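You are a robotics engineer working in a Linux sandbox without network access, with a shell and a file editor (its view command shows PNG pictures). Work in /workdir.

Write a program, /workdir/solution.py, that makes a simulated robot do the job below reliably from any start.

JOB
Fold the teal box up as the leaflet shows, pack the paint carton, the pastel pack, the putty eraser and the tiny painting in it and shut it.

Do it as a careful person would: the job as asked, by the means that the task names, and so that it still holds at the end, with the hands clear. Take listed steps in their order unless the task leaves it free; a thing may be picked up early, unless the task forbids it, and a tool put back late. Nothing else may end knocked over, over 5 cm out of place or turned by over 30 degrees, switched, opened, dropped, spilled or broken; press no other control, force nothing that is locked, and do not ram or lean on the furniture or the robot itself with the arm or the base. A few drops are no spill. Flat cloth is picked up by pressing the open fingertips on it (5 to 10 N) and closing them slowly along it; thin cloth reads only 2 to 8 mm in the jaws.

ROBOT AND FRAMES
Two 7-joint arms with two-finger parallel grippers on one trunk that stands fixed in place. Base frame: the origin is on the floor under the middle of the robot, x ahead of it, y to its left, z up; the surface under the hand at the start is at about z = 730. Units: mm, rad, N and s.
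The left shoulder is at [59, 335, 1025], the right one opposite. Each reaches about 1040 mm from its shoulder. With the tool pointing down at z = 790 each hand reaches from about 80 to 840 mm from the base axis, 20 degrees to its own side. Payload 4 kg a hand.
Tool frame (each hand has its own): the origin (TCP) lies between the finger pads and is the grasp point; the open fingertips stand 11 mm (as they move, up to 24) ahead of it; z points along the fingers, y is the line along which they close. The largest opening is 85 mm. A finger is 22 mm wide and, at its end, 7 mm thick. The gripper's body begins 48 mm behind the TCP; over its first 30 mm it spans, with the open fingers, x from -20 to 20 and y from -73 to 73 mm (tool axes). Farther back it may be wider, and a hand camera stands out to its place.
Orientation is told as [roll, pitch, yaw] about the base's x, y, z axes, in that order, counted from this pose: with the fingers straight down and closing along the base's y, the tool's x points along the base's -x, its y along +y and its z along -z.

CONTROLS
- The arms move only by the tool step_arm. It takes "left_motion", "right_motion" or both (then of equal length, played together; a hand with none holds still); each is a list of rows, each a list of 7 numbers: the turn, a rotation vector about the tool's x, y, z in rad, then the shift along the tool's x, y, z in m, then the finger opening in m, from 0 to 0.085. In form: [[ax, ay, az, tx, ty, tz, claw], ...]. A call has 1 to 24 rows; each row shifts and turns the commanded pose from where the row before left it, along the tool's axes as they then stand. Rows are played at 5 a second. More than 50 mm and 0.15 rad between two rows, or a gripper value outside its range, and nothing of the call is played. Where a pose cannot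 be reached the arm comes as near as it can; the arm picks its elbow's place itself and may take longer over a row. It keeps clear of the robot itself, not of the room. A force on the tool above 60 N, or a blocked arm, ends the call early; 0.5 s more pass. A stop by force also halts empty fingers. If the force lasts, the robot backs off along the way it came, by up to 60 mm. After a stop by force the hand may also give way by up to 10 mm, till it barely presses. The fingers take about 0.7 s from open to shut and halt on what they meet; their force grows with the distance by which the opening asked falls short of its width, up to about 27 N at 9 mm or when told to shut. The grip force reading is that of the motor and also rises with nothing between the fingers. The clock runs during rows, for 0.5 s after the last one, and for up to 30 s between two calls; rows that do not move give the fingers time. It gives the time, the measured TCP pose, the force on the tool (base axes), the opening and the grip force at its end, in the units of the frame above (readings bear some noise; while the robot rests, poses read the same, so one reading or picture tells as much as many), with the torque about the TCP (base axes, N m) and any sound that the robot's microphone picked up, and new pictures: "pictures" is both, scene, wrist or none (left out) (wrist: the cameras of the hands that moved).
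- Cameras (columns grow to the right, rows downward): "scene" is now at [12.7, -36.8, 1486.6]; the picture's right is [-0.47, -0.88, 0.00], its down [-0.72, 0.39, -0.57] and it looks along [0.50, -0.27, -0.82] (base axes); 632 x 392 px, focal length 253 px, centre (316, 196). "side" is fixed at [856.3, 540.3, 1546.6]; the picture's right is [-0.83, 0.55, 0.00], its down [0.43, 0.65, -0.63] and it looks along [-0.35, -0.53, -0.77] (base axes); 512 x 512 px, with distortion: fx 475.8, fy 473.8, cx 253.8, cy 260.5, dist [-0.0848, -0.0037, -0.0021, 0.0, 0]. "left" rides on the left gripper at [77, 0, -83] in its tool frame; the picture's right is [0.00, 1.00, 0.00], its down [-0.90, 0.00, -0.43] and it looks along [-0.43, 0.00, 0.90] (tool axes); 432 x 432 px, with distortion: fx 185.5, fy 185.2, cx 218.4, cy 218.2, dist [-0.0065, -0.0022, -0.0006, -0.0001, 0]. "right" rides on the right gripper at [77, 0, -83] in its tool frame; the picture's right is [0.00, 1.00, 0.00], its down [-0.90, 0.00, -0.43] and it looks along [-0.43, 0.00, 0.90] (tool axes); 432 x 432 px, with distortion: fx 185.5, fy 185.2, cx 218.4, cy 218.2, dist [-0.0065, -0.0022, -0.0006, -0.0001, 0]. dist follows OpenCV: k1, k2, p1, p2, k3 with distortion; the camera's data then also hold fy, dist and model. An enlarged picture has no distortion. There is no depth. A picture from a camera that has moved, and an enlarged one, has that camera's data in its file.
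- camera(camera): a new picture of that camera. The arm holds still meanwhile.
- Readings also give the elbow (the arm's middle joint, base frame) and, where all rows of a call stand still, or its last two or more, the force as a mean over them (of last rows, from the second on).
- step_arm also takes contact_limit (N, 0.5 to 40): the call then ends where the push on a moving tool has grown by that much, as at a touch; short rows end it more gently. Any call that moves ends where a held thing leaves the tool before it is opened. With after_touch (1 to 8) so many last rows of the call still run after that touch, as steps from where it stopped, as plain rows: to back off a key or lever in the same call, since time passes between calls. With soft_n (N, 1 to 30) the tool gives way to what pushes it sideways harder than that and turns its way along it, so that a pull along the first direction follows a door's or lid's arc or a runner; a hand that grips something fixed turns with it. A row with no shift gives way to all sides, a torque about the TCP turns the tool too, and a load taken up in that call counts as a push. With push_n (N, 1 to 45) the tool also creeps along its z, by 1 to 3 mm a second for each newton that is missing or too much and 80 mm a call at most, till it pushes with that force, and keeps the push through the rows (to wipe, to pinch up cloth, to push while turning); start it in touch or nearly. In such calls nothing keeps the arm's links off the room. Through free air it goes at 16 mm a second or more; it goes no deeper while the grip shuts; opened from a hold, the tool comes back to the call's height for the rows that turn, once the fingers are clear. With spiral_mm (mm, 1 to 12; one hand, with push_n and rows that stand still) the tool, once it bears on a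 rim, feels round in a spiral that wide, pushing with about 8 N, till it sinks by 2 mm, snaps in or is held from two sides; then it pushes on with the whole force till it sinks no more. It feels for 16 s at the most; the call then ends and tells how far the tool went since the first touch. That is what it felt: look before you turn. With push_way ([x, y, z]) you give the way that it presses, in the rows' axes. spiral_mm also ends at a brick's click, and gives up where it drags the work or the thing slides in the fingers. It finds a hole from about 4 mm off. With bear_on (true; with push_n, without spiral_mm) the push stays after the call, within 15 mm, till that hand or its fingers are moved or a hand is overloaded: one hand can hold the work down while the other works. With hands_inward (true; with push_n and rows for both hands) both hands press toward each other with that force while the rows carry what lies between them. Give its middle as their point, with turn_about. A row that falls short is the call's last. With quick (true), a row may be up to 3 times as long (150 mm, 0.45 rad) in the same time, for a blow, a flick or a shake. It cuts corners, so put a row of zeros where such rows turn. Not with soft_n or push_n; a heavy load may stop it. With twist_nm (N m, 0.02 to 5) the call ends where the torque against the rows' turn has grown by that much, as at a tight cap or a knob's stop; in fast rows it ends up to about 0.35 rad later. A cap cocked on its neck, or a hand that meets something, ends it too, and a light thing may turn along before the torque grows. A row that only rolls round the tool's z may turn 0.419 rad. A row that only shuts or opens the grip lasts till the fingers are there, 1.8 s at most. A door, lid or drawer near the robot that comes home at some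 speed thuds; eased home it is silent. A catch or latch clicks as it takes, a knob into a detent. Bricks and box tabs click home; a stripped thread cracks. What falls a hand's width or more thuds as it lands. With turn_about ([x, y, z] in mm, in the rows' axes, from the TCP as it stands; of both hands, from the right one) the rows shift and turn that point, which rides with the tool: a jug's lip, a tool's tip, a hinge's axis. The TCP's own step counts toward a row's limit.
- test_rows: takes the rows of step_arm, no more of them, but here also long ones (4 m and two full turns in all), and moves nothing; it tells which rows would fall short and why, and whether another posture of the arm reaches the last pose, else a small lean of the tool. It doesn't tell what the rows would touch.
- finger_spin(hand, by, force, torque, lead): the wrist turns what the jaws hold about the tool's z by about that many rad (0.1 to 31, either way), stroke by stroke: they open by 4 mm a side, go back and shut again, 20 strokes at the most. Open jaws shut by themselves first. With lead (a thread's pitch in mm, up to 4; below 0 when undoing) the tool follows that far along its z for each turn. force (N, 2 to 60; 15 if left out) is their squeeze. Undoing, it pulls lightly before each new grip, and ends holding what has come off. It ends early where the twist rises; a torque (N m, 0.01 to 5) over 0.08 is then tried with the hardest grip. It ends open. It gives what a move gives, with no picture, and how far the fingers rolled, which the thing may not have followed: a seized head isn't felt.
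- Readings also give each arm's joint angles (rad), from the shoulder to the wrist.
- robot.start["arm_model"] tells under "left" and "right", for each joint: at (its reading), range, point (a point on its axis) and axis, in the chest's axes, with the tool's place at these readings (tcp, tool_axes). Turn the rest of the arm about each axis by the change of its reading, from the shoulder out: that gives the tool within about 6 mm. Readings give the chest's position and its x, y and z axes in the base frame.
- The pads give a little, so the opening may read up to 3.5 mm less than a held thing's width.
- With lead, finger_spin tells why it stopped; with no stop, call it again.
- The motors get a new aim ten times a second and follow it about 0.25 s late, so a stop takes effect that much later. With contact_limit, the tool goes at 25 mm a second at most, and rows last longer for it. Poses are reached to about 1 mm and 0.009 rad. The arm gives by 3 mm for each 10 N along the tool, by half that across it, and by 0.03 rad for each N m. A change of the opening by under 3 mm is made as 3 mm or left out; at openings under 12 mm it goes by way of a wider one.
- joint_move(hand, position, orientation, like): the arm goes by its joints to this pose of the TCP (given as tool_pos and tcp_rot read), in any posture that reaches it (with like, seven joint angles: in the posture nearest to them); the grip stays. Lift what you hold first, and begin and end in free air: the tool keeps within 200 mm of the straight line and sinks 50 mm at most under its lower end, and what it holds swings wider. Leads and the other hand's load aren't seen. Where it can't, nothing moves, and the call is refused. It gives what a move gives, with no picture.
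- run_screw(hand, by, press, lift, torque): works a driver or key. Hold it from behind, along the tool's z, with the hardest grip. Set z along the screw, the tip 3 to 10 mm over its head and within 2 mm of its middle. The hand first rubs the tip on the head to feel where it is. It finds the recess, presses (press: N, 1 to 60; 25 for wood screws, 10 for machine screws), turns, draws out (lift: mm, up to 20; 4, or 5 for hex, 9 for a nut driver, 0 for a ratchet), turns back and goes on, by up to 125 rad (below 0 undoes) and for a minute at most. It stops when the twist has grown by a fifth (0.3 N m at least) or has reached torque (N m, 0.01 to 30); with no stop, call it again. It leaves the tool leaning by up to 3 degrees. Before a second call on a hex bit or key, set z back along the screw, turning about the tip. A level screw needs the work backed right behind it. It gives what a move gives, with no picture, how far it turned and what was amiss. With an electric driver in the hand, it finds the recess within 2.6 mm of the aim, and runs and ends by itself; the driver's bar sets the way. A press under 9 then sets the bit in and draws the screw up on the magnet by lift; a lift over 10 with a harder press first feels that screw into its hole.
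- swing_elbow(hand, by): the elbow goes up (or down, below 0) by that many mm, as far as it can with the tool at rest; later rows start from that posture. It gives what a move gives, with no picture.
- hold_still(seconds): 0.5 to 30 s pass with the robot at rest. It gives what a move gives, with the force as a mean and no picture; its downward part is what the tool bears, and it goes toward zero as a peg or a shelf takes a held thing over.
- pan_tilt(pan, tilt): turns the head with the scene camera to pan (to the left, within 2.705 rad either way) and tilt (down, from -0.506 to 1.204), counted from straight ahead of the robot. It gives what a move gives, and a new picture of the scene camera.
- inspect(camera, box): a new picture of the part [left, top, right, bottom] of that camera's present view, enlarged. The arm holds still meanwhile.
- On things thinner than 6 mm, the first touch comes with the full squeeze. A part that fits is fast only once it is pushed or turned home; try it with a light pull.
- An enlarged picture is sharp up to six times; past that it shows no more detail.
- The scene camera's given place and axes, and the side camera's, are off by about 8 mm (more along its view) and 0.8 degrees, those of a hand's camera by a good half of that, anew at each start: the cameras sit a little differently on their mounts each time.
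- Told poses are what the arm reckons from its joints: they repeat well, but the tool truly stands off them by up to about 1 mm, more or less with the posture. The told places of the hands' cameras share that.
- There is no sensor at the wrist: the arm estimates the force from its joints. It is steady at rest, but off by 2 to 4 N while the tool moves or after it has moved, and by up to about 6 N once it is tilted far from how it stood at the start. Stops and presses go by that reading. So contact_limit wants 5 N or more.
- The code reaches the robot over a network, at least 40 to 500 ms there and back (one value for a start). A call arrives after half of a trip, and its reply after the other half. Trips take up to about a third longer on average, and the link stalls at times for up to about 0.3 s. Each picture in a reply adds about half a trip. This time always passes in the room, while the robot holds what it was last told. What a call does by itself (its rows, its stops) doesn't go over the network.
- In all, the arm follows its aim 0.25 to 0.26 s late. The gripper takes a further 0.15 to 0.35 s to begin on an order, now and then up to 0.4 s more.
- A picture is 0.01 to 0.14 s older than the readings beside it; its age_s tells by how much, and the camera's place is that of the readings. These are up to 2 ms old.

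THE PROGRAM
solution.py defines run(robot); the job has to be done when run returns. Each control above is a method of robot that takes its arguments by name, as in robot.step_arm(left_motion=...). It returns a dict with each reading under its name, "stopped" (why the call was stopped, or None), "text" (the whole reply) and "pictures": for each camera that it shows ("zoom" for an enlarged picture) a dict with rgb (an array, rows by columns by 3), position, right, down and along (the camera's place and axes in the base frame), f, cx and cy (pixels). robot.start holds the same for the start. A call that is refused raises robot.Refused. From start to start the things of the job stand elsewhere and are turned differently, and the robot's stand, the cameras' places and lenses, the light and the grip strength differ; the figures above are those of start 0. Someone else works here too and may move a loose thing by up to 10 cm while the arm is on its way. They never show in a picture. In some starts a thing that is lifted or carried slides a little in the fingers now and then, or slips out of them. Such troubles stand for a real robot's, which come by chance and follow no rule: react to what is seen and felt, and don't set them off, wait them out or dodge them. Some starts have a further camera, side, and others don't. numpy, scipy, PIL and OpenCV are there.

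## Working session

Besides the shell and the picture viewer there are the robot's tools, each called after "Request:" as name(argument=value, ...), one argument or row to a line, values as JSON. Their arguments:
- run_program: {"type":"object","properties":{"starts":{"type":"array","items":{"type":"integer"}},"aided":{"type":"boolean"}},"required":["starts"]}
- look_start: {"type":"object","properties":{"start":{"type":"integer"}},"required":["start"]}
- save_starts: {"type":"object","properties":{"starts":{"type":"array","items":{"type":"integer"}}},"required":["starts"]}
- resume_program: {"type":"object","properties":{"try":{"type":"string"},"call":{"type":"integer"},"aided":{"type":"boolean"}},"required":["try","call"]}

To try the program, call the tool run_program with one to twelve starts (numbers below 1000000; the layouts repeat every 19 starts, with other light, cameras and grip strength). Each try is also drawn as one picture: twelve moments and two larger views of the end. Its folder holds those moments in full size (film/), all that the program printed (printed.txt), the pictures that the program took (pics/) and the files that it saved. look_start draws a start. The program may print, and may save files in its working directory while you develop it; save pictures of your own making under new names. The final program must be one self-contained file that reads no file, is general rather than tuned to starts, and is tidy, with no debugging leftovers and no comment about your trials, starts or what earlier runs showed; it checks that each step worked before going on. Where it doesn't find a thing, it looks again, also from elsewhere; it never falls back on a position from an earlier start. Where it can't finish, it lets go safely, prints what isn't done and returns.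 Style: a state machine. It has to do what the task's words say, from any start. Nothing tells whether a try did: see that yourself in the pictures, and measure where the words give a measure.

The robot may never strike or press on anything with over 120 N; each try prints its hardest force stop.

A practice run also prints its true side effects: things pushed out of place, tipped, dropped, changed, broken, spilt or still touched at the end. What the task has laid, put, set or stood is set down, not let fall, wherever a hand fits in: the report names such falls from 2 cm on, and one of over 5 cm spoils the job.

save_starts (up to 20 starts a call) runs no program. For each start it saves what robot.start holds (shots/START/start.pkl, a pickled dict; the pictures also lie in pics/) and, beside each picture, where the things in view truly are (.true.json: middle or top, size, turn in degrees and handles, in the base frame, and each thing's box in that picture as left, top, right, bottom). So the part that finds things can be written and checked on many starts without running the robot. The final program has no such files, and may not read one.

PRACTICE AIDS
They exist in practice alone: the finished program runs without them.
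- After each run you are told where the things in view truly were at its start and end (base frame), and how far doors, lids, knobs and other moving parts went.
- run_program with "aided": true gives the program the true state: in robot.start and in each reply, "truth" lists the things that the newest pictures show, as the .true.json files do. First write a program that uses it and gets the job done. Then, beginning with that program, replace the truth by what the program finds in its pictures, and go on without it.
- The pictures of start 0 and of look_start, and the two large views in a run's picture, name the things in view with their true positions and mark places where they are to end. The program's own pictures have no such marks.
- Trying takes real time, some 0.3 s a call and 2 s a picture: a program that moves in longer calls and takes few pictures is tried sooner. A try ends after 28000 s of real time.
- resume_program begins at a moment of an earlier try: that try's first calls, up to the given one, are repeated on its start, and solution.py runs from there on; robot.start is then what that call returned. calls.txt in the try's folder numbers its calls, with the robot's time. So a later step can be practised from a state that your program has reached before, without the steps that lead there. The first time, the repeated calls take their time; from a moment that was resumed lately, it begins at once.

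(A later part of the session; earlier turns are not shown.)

View /workdir/pics/top.png

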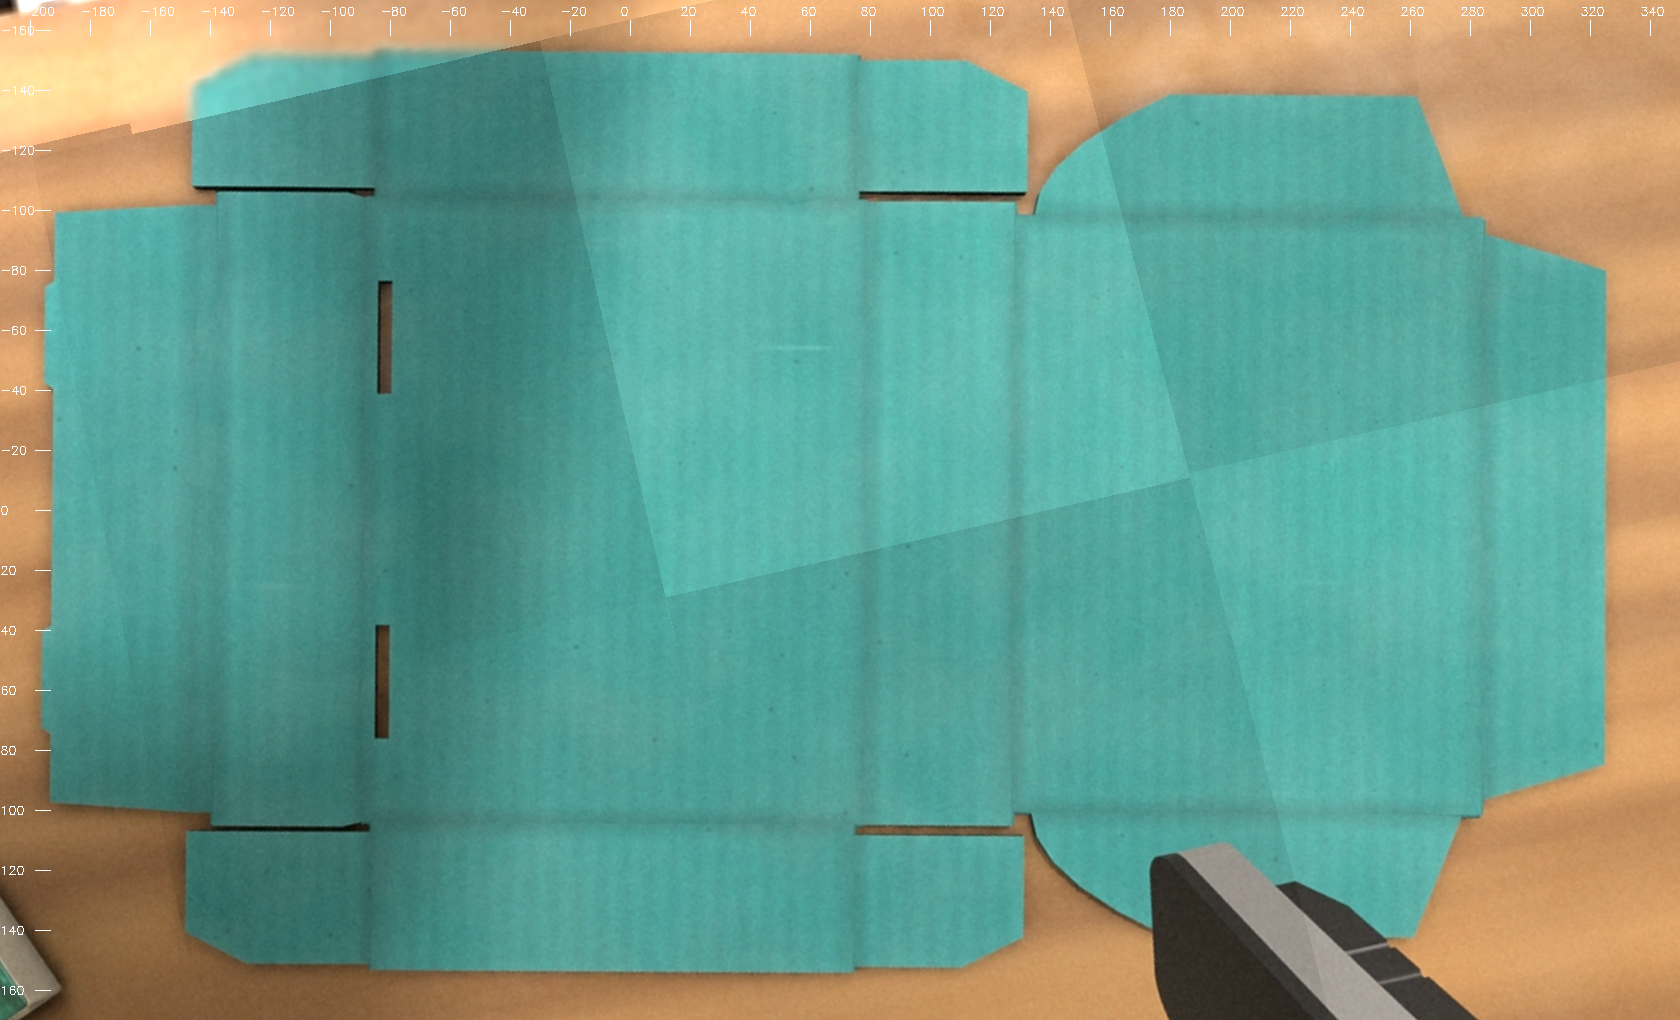

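```bash
cd /workdir; ls dev; cat dev/lib2.py
```

```text
e1.py
e10.py
e11.py
e12.py
e13.py
e14.py
e15.py
e16.py
e17.py
e18.py
e2.py
e3.py
e4.py
e5.py
e6.py
e7.py
e8.py
e9.py
lib0.py
lib1.py
lib2.py
lib2_ok.py
import numpy as np, cv2, json, pickle
from scipy.spatial.transform import Rotation as Rot
np.set_printoptions(precision=1,suppress=True,linewidth=200)
R0=np.diag([-1.,1,-1])
def rpy(v): return Rot.from_euler('xyz',v).as_matrix()@R0
def rot(ax,deg):
    ax=np.array(ax,float); return Rot.from_rotvec(ax/np.linalg.norm(ax)*np.radians(deg)).as_matrix()
X,Y,Z=np.eye(3)
def A(*a): return np.array(a,float)
def sin(a): return np.sin(np.radians(a))
def cos(a): return np.cos(np.radians(a))
def down(yaw): return rot(Z,yaw)@R0
def tipz(w): return 24-57.15*(.9957-np.sqrt(1-(w/114.3-.0924)**2))
L,R='left','right'
class Rig:
    def __init__(s,robot):
        s.r=robot;s.st=robot.start;s.cmd={};s.w={};s.cams=dict(robot.start.get('pictures') or {})
        for h in(L,R):
            s.sync(h);s.w[h]=0 if s.st[h+'_width']<12 else min(85,s.st[h+'_width'])
    def pose(s,h): return np.array(s.st[h+'_tool_pos'],float),rpy(s.st[h+'_tcp_rot'])
    def sync(s,h): s.cmd[h]=s.pose(h)
    def force(s,h): return np.array(s.st[h+'_wrist_force'])
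    def play(s,paths,step=40,turn=.13,settle=0,**kw):
        hs=list(paths);n=len(paths[hs[0]]);rows={h:[] for h in hs};ends={h:[] for h in hs}
        cur={h:s.cmd[h]+(s.w[h],) for h in hs}
        for i in range(n):
            k=1
            for h in hs:
                p,Q,w=paths[h][i]
                k=max(k,int(np.ceil(max(np.linalg.norm(p-cur[h][0])/step,Rot.from_matrix(cur[h][1].T@Q).magnitude()/turn)-1e-6)))
            for h in hs:
                p,Q,w=paths[h][i];p0,Ra,w0=cur[h];w=w0 if w is None else w
                rv=Rot.from_matrix(Ra.T@Q).as_rotvec()
                for j in range(k):
                    Ri=Ra@Rot.from_rotvec(rv*j/k).as_matrix()
                    rows[h].append([float(x) for x in list(rv/k)+list(Ri.T@(p-p0)/k/1000)+[w/1000]])
                    ends[h].append((p0+(p-p0)*(j+1)/k,Ra@Rot.from_rotvec(rv*(j+1)/k).as_matrix()))
                cur[h]=(np.array(p,float),Q,w)
        for h in hs:
            rows[h]+=[[0]*6+[cur[h][2]/1000]]*settle;ends[h]+=[ends[h][-1]]*settle
        N=len(rows[hs[0]])
        for i in range(0,N,24):
            s.st=s.r.step_arm(**{h+'_motion':rows[h][i:i+24] for h in hs},**kw)
            for h in hs:
                s.cmd[h]=ends[h][min(i+24,N)-1];s.w[h]=rows[h][min(i+24,N)-1][6]*1000
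            s.notes()
            if 'out of reach' in s.st['text']: raise RuntimeError('reach')
            if s.st['stopped'] or 'push_n' in kw or 'soft_n' in kw:
                for h in hs: s.sync(h)
            if s.st['stopped']:
                if 'left the tool' in s.st['stopped']: print('  LEFT TOOL')
                elif 'as much as was asked' not in s.st['stopped']: raise RuntimeError(s.st['stopped'])
                break
        return s.st
    def go(s,h,*poses,**kw): return s.play({h:list(poses)},**kw)
    def rel(s,h,d,w=None,**kw): return s.go(h,(s.cmd[h][0]+np.array(d,float),s.cmd[h][1],w),**kw)
    def wait(s,t):
        while t>0: s.st=s.r.hold_still(seconds=max(.5,min(30,t)));t-=30;s.notes()
    def notes(s):
        for l in s.st['text'].split('\n'):
            if not l.startswith(('time','left_','right_','chest','head','left joints','right joints','stopped','stops so')): print('  NOTE',l)
    def posture(s,h,like):
        s.st=s.r.joint_move(hand=h,position=list(s.st[h+'_tool_pos']),orientation=list(s.st[h+'_tcp_rot']),like=like);s.sync(h)
class Box:
    def __init__(s,c,yaw): s.set(c,yaw)
    def set(s,c,yaw): s.c=A(c[0],c[1],730);s.yaw=yaw;s.R=rot(Z,yaw)
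    def p(s,u,v,z=0): return s.c+s.R@A(u,v,z)
    def inv(s,p): return s.R.T@(np.array(p)-s.c)
    def tip(s,t,Q,w=0,off=None):
        Rw=s.R@Q; return (s.p(*t)-Rw@(A(0,0,tipz(w)) if off is None else A(*off)),Rw,w)
def project(c,P):
    d=np.asarray(P,float)-np.array(c['position'])
    x=d@np.array(c['right']);y=d@np.array(c['down']);z=d@np.array(c['along'])
    x=x/z;y=y/z
    if 'dist' in c:
        k1,k2,p1,p2,k3=c['dist'];r2=x*x+y*y;g=1+k1*r2+k2*r2*r2+k3*r2**3
        x,y=x*g+2*p1*x*y+p2*(r2+2*x*x),y*g+p1*(r2+2*y*y)+2*p2*x*y
    return np.stack([x*c['f']+c['cx'],y*c.get('fy',c['f'])+c['cy']],-1)
PIV={'back wall':(0,81.5),'front wall':(0,-81.6),'right side':(101.5,0),'left side':(-101.5,0)}
SH={'left side':'LS','right side':'RS','left front ear':'LF','right front ear':'RF','left back ear':'LB','right back ear':'RB','front wall':'FW','wall top':'WT','inner wall':'IW','back wall':'BW','lid':'LID','lid flap':'FL','left lid wing':'LW','right lid wing':'RW'}
class Dev(Rig):
    def __init__(s,robot):
        super().__init__(robot);s.B=Box((0,0),0);s.ang={};s.old={};s.bear={}
        if 'side' not in s.cams: s.cams['side']=dict(position=A(856,540,1547),right=A(-.834,.5518,0),down=A(.4269,.6451,-.6337),along=A(-.3497,-.5285,-.7736),f=475.,cx=254,cy=260,rgb=np.zeros((512,512)))
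    def show(s,h,tag=''):
        p,Q=s.pose(h);B=s.B
        print(f'{tag:>10} {h[0]} t{s.st["time"]:.0f} tip',B.inv(p+Q@A(0,0,tipz(s.st[h+'_width']))),'e',B.R.T@(s.cmd[h][0]-p),'F',B.R.T@s.force(h),'w',s.st[h+'_width'],'el',int(s.st[h+'_elbow'][1]))
    def absorb(s,r,tag,update=True):
        th={x['name']:x for x in r.get('truth',[])}
        for n,x in th.items():
            if 'now' in x: s.ang[SH[n[9:]]]=x['now']
        if 'teal box' in th and update:
            b=th['teal box'];P=[b['centre'][:2]];M=[(0,0)]
            for n,m in PIV.items():
                if 'teal box '+n in th: P.append(th['teal box '+n]['pivot'][:2]);M.append(m)
            P=np.array(P);M=np.array(M,float);yaw=b['yaw']
            if len(P)>2:
                p=P-P.mean(0);m=M-M.mean(0);yaw=np.degrees(np.arctan2((m[:,0]*p[:,1]-m[:,1]*p[:,0]).sum(),(m*p).sum()))
            s.B.set(P.mean(0)-rot(Z,yaw)[:2,:2]@M.mean(0),yaw)
        seen=[SH[n[9:]] for n,x in th.items() if 'now' in x]
        print(f'{tag:>10} t{s.st["time"]:.0f} box',s.B.c[:2],round(s.B.yaw,1),'tilt',th.get('teal box',{}).get('tilt'),' '.join(f'{n}={a:.0f}' for n,a in s.ang.items() if abs(a-s.old.get(n,0))>.7));s.old=dict(s.ang)
        s.th=th
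    def look(s,tag='',cam='side',P=None,half=None,update=True):
        if P is None and half is None: r=s.r.camera(camera=cam)
        else:
            if cam in(L,R):
                p,Q=s.pose(cam);c=dict(position=p+Q@A(77,0,-83),right=Q@Y,down=Q@A(-.903,0,-.43),along=Q@A(-.43,0,.903),f=185.5,cx=218,cy=218);W=H=432
            else: c=s.cams[cam];H,W=c['rgb'].shape[:2]
            half=half or 100;q=project(c,s.B.p(*(P or (0,0))));hw=half*W/H
            q=np.clip(q,[hw,half],[W-hw,H-half])
            r=s.r.inspect(camera=cam,box=[int(q[0]-hw),int(q[1]-half),int(q[0]+hw),int(q[1]+half)])
        s.absorb(r,tag,update)
    def yaw_of(s,h):
        x=s.cmd[h][1][:,0];a=np.degrees(np.arctan2(-x[1],-x[0]));lo=-90 if h==L else 0
        return (a-lo)%360+lo
    def travel(s,h,pose,z=130,settle=1):
        """up, across (turning within the hand's yaw range), down"""
        s.sync(h);p0,Q0=s.cmd[h];p,Q,w=pose;zt=730+z
        y0=s.yaw_of(h);x=Q[:,0];lo=-90 if h==L else 0;y1=(np.degrees(np.arctan2(-x[1],-x[0]))-lo)%360+lo
        a=A(p0[0],p0[1],max(p0[2],zt));b=A(p[0],p[1],max(p[2],zt))
        path=[(a,Q0,None)]
        if abs(y1-y0)>120: path.append(((a+b)/2,down((y0+y1)/2),w))
        s.go(h,*path,(b,Q,w),pose,settle=settle)
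    def hold(s,h,t,Q,w,n,z=130,top=3,bias=(0,0)):
        s.travel(h,s.B.tip((t[0],t[1],top+3),Q,w),z);f0=s.force(h)
        way=[float(x) for x in s.cmd[h][1].T@-Z]
        s.rel(h,[0,0,0],settle=7,push_n=n,bear_on=True,push_way=way)
        0
        if bias is not None:
            f=s.force(h)-f0+s.B.R@A(*bias,0);f[2]=0
            s.rel(h,f*.5,settle=2,push_n=n,bear_on=True,push_way=way);s.show(h,'held')
    def release(s,h,up=30):
        f=max(0,s.force(h)[2]);s.sync(h)
        s.rel(h,[0,0,.5*f+2],step=5);s.rel(h,[0,0,up],settle=1);s.sync(h)
    def carry(s,c,yaw,sq=2.0):
        B=s.B;E={L:(A(0,322,0),Y,down(90)),R:(A(0,-184,0),-Y,down(90))}
        at=lambda b,h,gap,z:b.tip(E[h][0]+E[h][1]*(11+gap)+Z*z,E[h][2])
        s.play({h:[at(B,h,10,110),at(B,h,10,10)] for h in E},settle=1)
        s.play({h:[at(B,h,10,1),at(B,h,-sq,1)] for h in E},step=5,settle=2);s.show(L);s.show(R)
        bs=[Box(B.c[:2]+(A(*c)-B.c[:2])*t,B.yaw+(yaw-B.yaw)*t) for t in np.linspace(0,1,9)[1:]]
        s.play({h:[at(b,h,-sq,1) for b in bs] for h in E},step=10,settle=2);B.set(c,yaw);s.show(L);s.show(R)
        s.play({h:[at(B,h,8,1),at(B,h,8,110)] for h in E},settle=1)
    def lift(s,h,hinge,out,Ln,Q,top=55,N=13,z=130):
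        B=s.B;hinge=A(*hinge,0);out=A(*out,0);lead=(TIP@Q.T@out).min()
        at=lambda r,zz:B.tip(hinge+out*(r-lead)+Z*zz,Q)
        s.travel(h,at(Ln+6,5),z)
        s.rel(h,[0,0,-9],contact_limit=5)
        z0=B.inv(s.pose(h)[0]+s.pose(h)[1]@A(0,0,24))[2];d=B.R@out;f0=s.force(h)
        s.go(h,at(Ln-4,z0),step=5,settle=1)
        for i in range(8):
            f=(s.force(h)-f0)@d;up=max(0,B.inv(s.pose(h)[0]+s.pose(h)[1]@A(0,0,24))[2]-z0)
            if f>N and up<.7: break
            s.rel(h,-d*np.clip((N+1-f)*.5,0,4)-Z*up,settle=1)
        s.show(h,'pushed');print('z0',z0)
        p0=s.cmd[h][0];e=(s.pose(h)[0]-p0)@d;r=Ln-e
        s.go(h,*[(p0+d*r*(cos(a)-1)+Z*r*sin(a),s.cmd[h][1],0) for a in np.linspace(0,top,13)[1:]],step=5,settle=1);0
        s.look('top',update=False);s.go(h,at(Ln*cos(top)+8,Ln*sin(top)+8),at(Ln+6,Ln*sin(top)+8),at(Ln+6,3),step=10,settle=1)
    def fold_path(s,hinge,out,Ln,Q,a0,a1):
        hinge=A(*hinge,0);out=A(*out,0);P=[];V=(FINGER-A(0,0,24))@Q.T;vo=V@out;vz=V[:,2]
        for a in np.linspace(a0,a1,int(abs(a1-a0)/8)+2):
            depth=np.interp(a,[90,140],[18,13])
            z=max(3,1.5+Ln*sin(a)-depth if a<=90 else 1.5+(Ln-depth)*sin(a)-1.5*cos(a))
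            ez=1.5+Ln*sin(a)-1.5*cos(a);m=vz+z<=ez+.5
            o=((z+vz[m]-1.5)*cos(a)/sin(a)+1.5/sin(a)-vo[m]).max()
            P.append(s.B.tip(hinge+out*o+Z*z,Q))
        return P
    def press(s,h,path,n=2,**kw):
        s.go(h,*path,settle=2,**kw);p,Q,w=path[-1]
        for i in range(n): s.go(h,(s.cmd[h][0]+np.clip(p-s.pose(h)[0],-5,5),Q,w),settle=2)
    def fold(s,h,hinge,out,Ln,Q,top,dwell=12,z=130,N=13):
        s.lift(h,hinge,out,Ln,Q,z=z,N=N)
        s.press(h,s.fold_path(hinge,out,Ln,Q,10,top),step=8);s.wait(dwell);s.show(h,'over');s.look('over',update=False)
        s.go(h,*s.fold_path(hinge,out,Ln,Q,top,75),step=10);s.rel(h,[0,0,40]);s.look('rest')
    def ear(s,h,su,sv,Q,top=150,r=36,zt=14,dwell=12):
        H=A(101.5*su,78.2*sv,zt);V=FINGER[FINGER[:,2]>24-(48-zt)]@Q.T
        def at(a,gap=0):
            e=A(-su*sin(a),sv*cos(a),0);n=A(su*cos(a),sv*sin(a),0)
            k=np.exp(-(V@n-(V@n).min())/1.5);c=(k*(V@e)).sum()/k.sum()
            return s.B.tip(H+e*(r-c)+n*(1.5+gap-(V@n).min()),Q)
        s.travel(h,at(-20,10),z=100)
        s.press(h,[at(a) for a in np.linspace(-20,top,18)]);s.wait(dwell);s.show(h,'ear');s.look('over',update=False)
        s.go(h,*[at(a) for a in np.linspace(top,70,8)]);s.rel(h,[0,0,60]);s.look('rest')
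    def jaws(s,Po,Pi,u=0,yaw=180):
        d=Pi-Po;w=float(np.linalg.norm(d));tau=np.degrees(np.arctan2(d[1],d[0]));m=(Po+Pi)/2
        return s.B.tip((u,m[0],m[1]),rot(X,tau)@down(yaw),w)
FINGER=np.array([(x,y*(7 if z>17 else 12),z) for x in(-11,11) for y in(-1,1) for z in np.arange(-16,24.1,.5)])
TIP=FINGER[FINGER[:,2]>23.9]
dr=lambda a:A(-cos(a),sin(a))
def chain(F,T,r):
    return A(-81.6,1.5)+48.1*dr(F)+6.8*dr(F+T/3)+r*dr(F+T)+1.5*dr(F+T-90)
def nudge(g,h,su,v,Q):
    a=((101.5*su,v),(su,0),48.3,Q)
    P=g.fold_path(*a,55,92);g.travel(h,P[0],z=100);g.go(h,*P,step=10,settle=1);g.wait(5);g.show(h,'nudge')
    g.go(h,*P[::-1][:3]);g.rel(h,[0,0,50]);g.look('nudged')
def front(g):
    B=g.B
    g.travel(R,B.tip((0,-190,100),down(180)));g.posture(R,[0.92,0.65,0.6,1.7,-0.55,1.0,-0.04])
    g.lift(R,(0,-136.5),(0,-1),45.5,down(180),top=95,z=100);g.look('lifted',update=False)
    tau=30;c=A(cos(tau),sin(tau));P=[]
    for F,T,w,t in[(0,25,0,9),(0,45,0,9),(10,55,0,8),(25,60,0,7),(40,62,10,7),(55,65,30,7),(70,68,42,5),(82,70,42,2),(90,72,42,0)]:
        Pi=chain(F,T,45)-16*dr(max(F+T,90-tau))-t*c;Pi[1]=max(Pi[1],5)
        P.append(g.jaws(Pi-c*max(w,1e-3),Pi))
    p,Q,w=P[0]
    g.go(R,(p+B.R@A(0,-25,10),Q,0),(p+B.R@A(0,-15,0),Q,0),settle=1);g.show(R)
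    for k in (0,3,6): g.go(R,*P[k:k+3],step=6,settle=1);g.look('up',update=False)
    r=32
    for Ts in([80,90,100],[110,120,130],[140,150,160]):
        g.go(R,*[g.jaws(A(-83.1,np.interp(T,[70,100,160],[45,37,20])),chain(90,T,r)) for T in Ts],step=3,turn=.04,settle=2);g.show(R);g.look(str(Ts[-1]),update=False)
    g.go(R,B.tip((0,-74,12),down(180),18),step=3,settle=2);g.show(R);g.look('low',update=False)
    g.go(R,B.tip((0,-78,14),down(180),0),settle=4);g.show(R);g.look('pinch',P=(0,-70,30),half=45)
    g.rel(R,[0,0,0],w=30,settle=2);g.look('open');g.rel(R,[0,0,70]);g.look('free',P=(0,-70,30),half=45)
def chain2(F,W,I,r):
    return A(-81.6,1.5)+48.1*dr(F)+6.8*dr(F+W)+r*dr(F+W+I)+1.5*dr(F+W+I-90)
def front2(g,N=12):
    B=g.B;Q=down(180);d=B.R@-Y;f0=g.force(R)
    g.go(R,B.tip((0,-150,3),Q),step=8,settle=1)
    for i in range(8):
        f=(g.force(R)-f0)@d
        if f>N: break
        g.rel(R,-d*np.clip((N+1-f)*.5,1.5,4),settle=1)
    g.show(R,'pushed');g.look(update=False)
    p0=g.cmd[R][0];r=55-(g.pose(R)[0]-p0)@d
    for as_ in([5,10,15,20,25],[30,35,40,45,50]):
        g.go(R,*[(p0+d*r*(cos(a)-1)+Z*r*sin(a),g.cmd[R][1],0) for a in as_],step=5,settle=1);g.show(R);g.look('lift',update=False)
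    g.go(R,*g.fold_path((0,-81.6),(0,-1),50,Q,50,89),step=6,settle=1);g.show(R);g.wait(3);g.look('FW up',update=False)
    g.go(R,B.tip((0,-135,35),Q),B.tip((0,-135,70),Q),settle=1);g.look('rest')
def roll(g):
    B=g.B;tau=30;c=A(cos(tau),sin(tau));P=[]
    for F,I,w,t in[(45,45,0,12),(60,52,15,7),(72,62,36,5),(82,72,42,2),(90,82,42,0)]:
        Pi=chain2(F,I/10,I,29)-t*c;P.append(g.jaws(Pi-c*max(w,1e-3),Pi))
    g.go(R,P[0],settle=1);g.show(R)
    g.go(R,*P[1:],step=6,settle=1);g.show(R);g.look('up',update=False)
    r=32
    for Ts in([95,105,115],[125,135],[145,155]):
        g.go(R,*[g.jaws(A(-83.1,np.interp(T,[90,115,160],[43,36,20])),chain2(90,max(10,T-100),min(T-10,100),r)) for T in Ts],step=3,turn=.04,settle=2);g.show(R);g.look(str(Ts[-1]),update=False)
    g.go(R,B.tip((0,-74,14),down(180),18),step=3,settle=2);g.show(R);g.look('low',update=False)
    g.go(R,B.tip((0,-78,14),down(180),0),settle=4);g.show(R);g.look('pinch',P=(0,-70,30),half=45)
    g.rel(R,[0,0,0],w=30,settle=2);g.look('open');g.rel(R,[0,0,70]);g.look('free',P=(0,-70,30),half=45)
def front2(g):
    B=g.B;Q=down(180)
    g.go(R,B.tip((0,-195,70),Q),B.tip((0,-146,70),Q,70),settle=3)
    g.go(R,B.tip((0,-146,12),Q,70),settle=1)
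    g.go(R,B.tip((0,-139,12),Q,40),B.tip((0,-136.5,12),Q,15),B.tip((0,-136.5,12),Q,0),settle=4);g.show(R);g.look('pinched',update=False)
    def at(F):
        t=np.interp(F,[0,30,60],[0,0,20]);h=A(-81.6,1.5)+54.9*dr(F)+10.5*dr(90+t)
        return B.tip((0,h[0],h[1]),rot(X,-t)@Q)
    for Fs in([5,10,15],[20,25,30],[40,50,60]):
        g.go(R,*[at(F) for F in Fs],step=5,settle=1);g.show(R);g.look('lift',update=False)
    g.rel(R,[0,0,0],w=50,settle=3);g.look('let go',update=False);g.go(R,B.tip((0,-130,100),Q,50),B.tip((0,-165,100),Q,0),B.tip((0,-165,5),Q,0),settle=1);g.look('rest')
    g.go(R,*g.fold_path((0,-81.6),(0,-1),50,Q,20,89),step=6,settle=1);g.show(R);g.wait(3);g.look('FW up',update=False)
    g.go(R,B.tip((0,-135,35),Q),B.tip((0,-135,70),Q),settle=1);g.look('rest')
def back(g):
    B=g.B
    T=rot(X,25)@down(90)
    g.hold(R,(0,-30),T,85,35);g.look()
    g.ear(L,1,1,down(0),top=152);g.ear(L,-1,1,down(0),top=152)
    g.travel(L,B.tip((0,350,100),down(0)));g.release(R)
    g.hold(R,(-45,205),T,85,40,bias=(6,0));g.look()
    g.fold(L,(97.2,205),(1,0),39,down(180),158)
    g.travel(L,B.tip((0,380,100),down(90)));g.release(R)
    g.hold(R,(30,205),T,70,40,bias=(-6,0));g.look()
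    g.fold(L,(-97.2,205),(-1,0),39,down(0),158)
    g.travel(L,B.tip((0,400,100),down(0)));g.release(R)
    g.hold(R,(0,215),T,85,40,bias=(0,6));g.look()
    g.lift(L,(0,282.1),(0,1),40,down(0),top=90)
    g.release(R)
    g.hold(R,(0,-25),down(90),85,25);g.look()
    Q=down(0)
    g.go(L,B.tip((0,340,70),Q),B.tip((0,290,70),Q,70),settle=3)
    g.go(L,B.tip((0,290,12),Q,70),settle=1)
    g.go(L,B.tip((0,284,12),Q,40),B.tip((0,282,12),Q,15),B.tip((0,282,12),Q,0),settle=4);g.show(L);g.look('pinched',update=False)
    at=lambda F:B.tip((0,81.5+200.6*cos(F),12+200.6*sin(F)),Q)
    for Fs in([4,8,12,16],[20,25,30,35,40]):
        g.go(L,*[at(F) for F in Fs],step=12,settle=1);g.show(L);g.look('lift',update=False)
    g.go(L,*[at(F) for F in(35,30,25,20,16)],step=12,settle=1);g.show(L)
    g.rel(L,[0,0,0],w=60,settle=3);g.rel(L,[0,0,50],settle=1);g.look('let go',update=False)
    Q=rot(X,-25)@down(0)
    g.go(L,B.tip((0,340,120),Q,0),B.tip((0,320,15),Q,0),settle=1)
    P=g.fold_path((0,81.5),(0,1),200.6,Q,10,91)
    g.go(L,*P,step=15,settle=1);g.show(L);g.wait(10);g.look('BW up',update=False)
    g.go(L,*g.fold_path((0,81.5),(0,1),200.6,Q,91,40),step=15,settle=1);g.look('rest');g.release(R)
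er=lambda a:A(cos(a),sin(a))
def lidpt(BW,LID,r): return A(81.5,1.5)+48.2*er(BW)+r*er(BW+LID)+1.5*er(BW+LID-90)
def ljaws(g,Po,Pi):
    d=Pi-Po;w=float(np.linalg.norm(d));tau=np.degrees(np.arctan2(d[1],-d[0]));m=(Po+Pi)/2
    return g.B.tip((0,m[0],m[1]),rot(X,-tau)@down(0),w)
def raise_back(g):
    B=g.B;Q=down(0)
    def at(F,ex=3):
        t=np.interp(F,[30,62],[0,25]);h=A(81.5,1.5)+(200.6+ex*min(1,F/15))*er(F)+10.5*er(90+t)
        return B.tip((0,h[0],h[1]),rot(X,t)@Q)
    for Fs in([4,8,12,16,20,25,30],[35,40,45,50,56,62]):
        g.go(L,*[at(F) for F in Fs],step=12,settle=1);g.show(L);g.look('lift',update=False)
    g.go(L,*[at(F,0) for F in(55,50,45,40,35,30)],step=12,settle=1);g.show(L)
    g.rel(L,[0,0,0],w=60,settle=3);g.rel(L,[0,0,50],settle=1);g.look('let go',update=False)
def low_push(g,a0):
    B=g.B;Q=rot(X,-60)@down(0);c=A(-.5,.866)
    at=lambda p:B.tip((0,)+tuple(p-7*c),Q)
    g.travel(L,at(A(81.5,1.5)+235*er(a0-8)),z=200)
    g.go(L,at(A(81.5,1.5)+180*er(a0-8)),*[at(A(81.5,1.5)+180*er(a)) for a in np.arange(a0,66,8)],step=15,settle=1);g.show(L);g.look('end',update=False)
    for k in([(55,15,100),(65,15,65)],[(78,15,35),(90,15,15)]):
        g.go(L,*[at(lidpt(*x)) for x in k],step=10,settle=1);g.show(L);g.look('low',update=False)
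    return at
def shut(g):
    B=g.B;T=rot(X,25)@down(90)
    g.travel(R,B.tip((0,-110,38),T),z=100);g.go(R,B.tip((0,-93,38),T),settle=1)
    low_push(g,55);g.show(R)
    for k in([(25,25,40),(40,35,36)],[(50,45,36),(60,60,38)],[(70,75,40)]):
        g.go(L,*[ljaws(g,A(83.5,z),lidpt(90,a,r)) for a,r,z in k],step=6,turn=.06,settle=2);g.show(L);g.show(R);g.look(str(k[-1][0]),update=False)
    g.press(L,[ljaws(g,A(83.5,40),lidpt(90,70,75))],n=1);g.look('70')
    g.go(R,B.tip((0,-125,45),T),B.tip((0,-125,74),down(90)),settle=1);g.show(L);g.look('R off')
    H=A(81.5,49.6)+152.4*er(160)
    def at(FL,dz=0):
        t=H+40*er(160+FL)+1.5*er(70+FL);return B.tip((0,t[0]-11,t[1]-8+dz),down(90))
    for k in([45,55,65,75],[85,95,101]):
        g.go(R,*[at(a) for a in k],step=4,settle=2);g.show(R);g.show(L);g.look('tuck',update=False)
    for a in(74,78,82):
        g.go(L,ljaws(g,A(83.5,38),lidpt(90,a,75)),step=3,settle=2);g.show(L);g.show(R);g.look(str(a),update=False)
    g.go(R,B.tip((0,-100,60),down(90)),B.tip((0,-100,100),down(90)),B.tip((0,-55,100),down(90)),settle=1);g.look('R off')
    g.go(R,B.tip((0,-55,60),down(90)),B.tip((0,-55,48),down(90)),step=6,settle=2);g.show(R);g.wait(10);g.look('pressed')
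    g.rel(L,[0,20,60]);g.look('L off');g.rel(R,[0,0,80]);g.look('R off');g.wait(20);g.look('end',P=(0,0,40),half=70)
def tuck(g):
    B=g.B;B0=Box(B.c[:2],B.yaw)
    def lk(t):
        g.look(t);B.set(B0.c[:2],B0.yaw)
    g.press(L,[ljaws(g,A(84,40),lidpt(90,70,75))],n=1);lk('70')
    H=A(81.5,49.6)+152.4*er(160)
    def at(FL,dz=0):
        t=H+40*er(160+FL)+1.5*er(70+FL);return B.tip((0,t[0]-11,max(53,t[1]-8+dz)),down(90))
    for k in([45,55,65,75],[85,95,99]):
        g.go(R,*[at(a) for a in k],step=4,settle=2);g.show(R);g.show(L);lk('tuck')
    g.press(R,[B.tip((0,-70.5-11,53),down(90))],n=1);g.show(R);lk('in')
    for a in(76,82,86,90):
        g.go(L,ljaws(g,A(85,38),lidpt(90,a,74)),step=3,settle=2);g.show(L);g.show(R);lk(str(a))
    g.go(R,B.tip((0,-90,55),down(90)),step=2);lk('R off')
    g.go(R,B.tip((0,-100,60),down(90)),B.tip((0,-100,100),down(90)),B.tip((0,-55,100),down(90)),settle=1);g.look('R up')
    g.go(R,B.tip((0,-55,60),down(90)),B.tip((0,-55,48),down(90)),step=6,settle=2);g.show(R);g.wait(10);g.look('pressed')
    g.rel(L,[0,20,60]);g.look('L off');g.rel(R,[0,0,120]);g.look('R off');g.wait(20);g.look('end',P=(0,0,40),half=70)
```

```bash
cd /workdir; for f in dev/e11.py dev/e12.py dev/e13.py dev/e14.py dev/e15.py dev/e16.py dev/e17.py dev/e18.py; do echo "#### $f"; cat $f; done; cat rect.py mont.py
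```

```text
#### dev/e11.py
def run(robot):
    g=Dev(robot);B=g.B;g.absorb(robot.start,'start')
    g.carry((480,95),0);g.travel(L,B.tip((-170,20,100),down(0)));g.look('carried')
    g.hold(R,(45,0),down(180),85,40,bias=(-6,0));g.look()
    g.fold(L,(-101.5,0),(-1,0),48.3,down(0),147)
    g.release(R);g.travel(R,B.tip((170,-20,100),down(90)))
    g.hold(L,(-45,0),down(0),85,40,bias=(6,0));g.look()
    g.fold(R,(101.5,-20),(1,0),48.3,down(90),149)
    g.release(L)
    g.hold(L,(0,50),rot(X,-35)@down(90),85,35);g.look()
    g.ear(R,1,-1,down(90),top=152);g.ear(R,-1,-1,down(90),top=152)
    front(g)
#### dev/e12.py
def run(robot):
    g=Dev(robot);B=g.B;g.look('start')
    nudge(g,R,-1,-30,down(90));nudge(g,R,1,-30,down(90))
    front(g)
#### dev/e13.py
def run(robot):
    g=Dev(robot);B=g.B;g.look('start')
    front2(g);roll(g)
#### dev/e14.py
def run(robot):
    g=Dev(robot);B=g.B;g.look('start');g.w[L]=85;g.w[R]=0
    g.release(L);Q=rot(Y,-30)@down(0)
    g.go(L,(g.cmd[L][0]+A(-100,0,80),g.cmd[L][1],0));g.go(L,B.tip((-100,0,100),Q),B.tip((-70,-77,80),Q),B.tip((-60,-77,64),Q),settle=1)
    g.rel(L,[0,0,-12],contact_limit=5);g.show(L)
    for i in range(6):
        g.play({L:[(g.cmd[L][0]-3*Z,g.cmd[L][1],0)],R:[(g.cmd[R][0]-1.5*Z,g.cmd[R][1],0)]},settle=2);g.show(L);g.show(R);g.look(update=False)
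        if g.force(L)[2]>35: break
    g.wait(10);g.look('held',update=False)
    g.release(L);g.look('L off',update=False)
    g.sync(R);g.rel(R,[0,0,0],w=30,settle=2);g.look('open');g.rel(R,[0,0,70]);g.look('free',P=(0,-70,30),half=45)
#### dev/e15.py
def run(robot):
    g=Dev(robot);B=g.B;g.look('start');g.w[L]=0;g.w[R]=0
    def peek():
        g.travel(L,B.tip((-40,40,35),rot(X,-55)@down(90)),z=120);g.look('in',cam=L,P=(-57,-74,3),half=40);g.travel(L,B.tip((-170,60,120),down(0)))
    g.rel(R,[0,-100,50],w=0);peek()
    g.travel(R,B.tip((0,-77,62),down(90)));g.rel(R,[0,0,-12],contact_limit=5);g.show(R)
    for i in range(8):
        g.rel(R,[0,0,-4],settle=2);g.show(R);g.look(update=False)
        if g.force(R)[2]>42: break
    g.wait(10);g.look('held');print(g.st['text']);g.release(R);g.look('free')
    g.rel(R,[0,-100,50]);peek()
#### dev/e16.py
def run(robot):
    g=Dev(robot);B=g.B;g.look('start')
    back(g)
#### dev/e17.py
def run(robot):
    g=Dev(robot);B=g.B;g.look('start');g.w[L]=0
    raise_back(g);at=low_push(g,30);g.wait(10);g.look(update=False)
    g.go(L,at(lidpt(65,15,40)),at(A(200,90)),at(A(300,130)),step=15);g.look('rest');g.release(R)
    shut(g)
#### dev/e18.py
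def run(robot):
    g=Dev(robot);B=g.B;g.look('start');tuck(g)
import cv2,glob,json,numpy as np
def load(f):
    c=json.load(open(f[:-4]+'.json')); c['rgb']=cv2.imread(f)[:,:,::-1]; return c
def proj(c,P):
    d=P-np.array(c['position'])
    x=d@np.array(c['right']);y=d@np.array(c['down']);z=d@np.array(c['along'])
    x=x/z;y=y/z
    if 'dist' in c:
        k1,k2,p1,p2,k3=c['dist'];r2=x*x+y*y;g=1+k1*r2+k2*r2*r2+k3*r2**3
        x,y=x*g+2*p1*x*y+p2*(r2+2*x*x),y*g+p1*(r2+2*y*y)+2*p2*x*y
    return np.stack([x*c['f']+c['cx'],y*c.get('fy',c['f'])+c['cy']],-1)
if __name__=='__main__':
    fs=sorted(glob.glob('runs/004_start0/pics/*zoom.png'))[13:]
    print(open(fs[0][:-4]+'.json').read())
    a=np.radians(-12.6);S=3
    u,v=np.meshgrid(np.arange(-170,170,1/S),np.arange(-210,350,1/S),indexing='ij')
    P=np.stack([501+u*np.cos(a)-v*np.sin(a),105+u*np.sin(a)+v*np.cos(a),u*0+733],-1)
    out=np.zeros(u.shape+(3,),np.uint8)
    for f in ['runs/004_start0/pics/017_left.png']+fs:
        c=load(f);q=proj(c,P).astype(np.float32)
        im=cv2.remap(c['rgb'],q[...,0],q[...,1],cv2.INTER_LINEAR)
        ok=(q>1).all(-1)&(q<430).all(-1);out[ok]=im[ok]
    out=cv2.convertScaleAbs(out[:,:,::-1],alpha=1.8)
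    for x in range(-200,350,20):
        cv2.putText(out,str(x),((x+210)*S-10,15),0,.4,(255,255,255));cv2.line(out,((x+210)*S,20),((x+210)*S,35),(255,255,255))
    for x in range(-160,170,20):
        cv2.putText(out,str(x),(0,(x+170)*S+4),0,.4,(255,255,255));cv2.line(out,(35,(x+170)*S),(50,(x+170)*S),(255,255,255))
    cv2.imwrite('pics/top.png',out)
import sys,cv2,numpy as np,glob
# mont.py out ncols gain files...
out,n,gain=sys.argv[1],int(sys.argv[2]),float(sys.argv[3]);fs=sys.argv[4:]
ims=[]
for f in fs:
    im=cv2.convertScaleAbs(cv2.imread(f),alpha=gain);cv2.putText(im,f.split('/')[-1][:-4],(3,14),0,.5,(0,255,255),1);ims.append(im)
H=max(i.shape[0] for i in ims);W=max(i.shape[1] for i in ims)
ims=[cv2.copyMakeBorder(i,0,H-i.shape[0],0,W-i.shape[1],0) for i in ims]
while len(ims)%n: ims.append(ims[0]*0)
cv2.imwrite(out,np.vstack([np.hstack(ims[i:i+n]) for i in range(0,len(ims),n)]))
```

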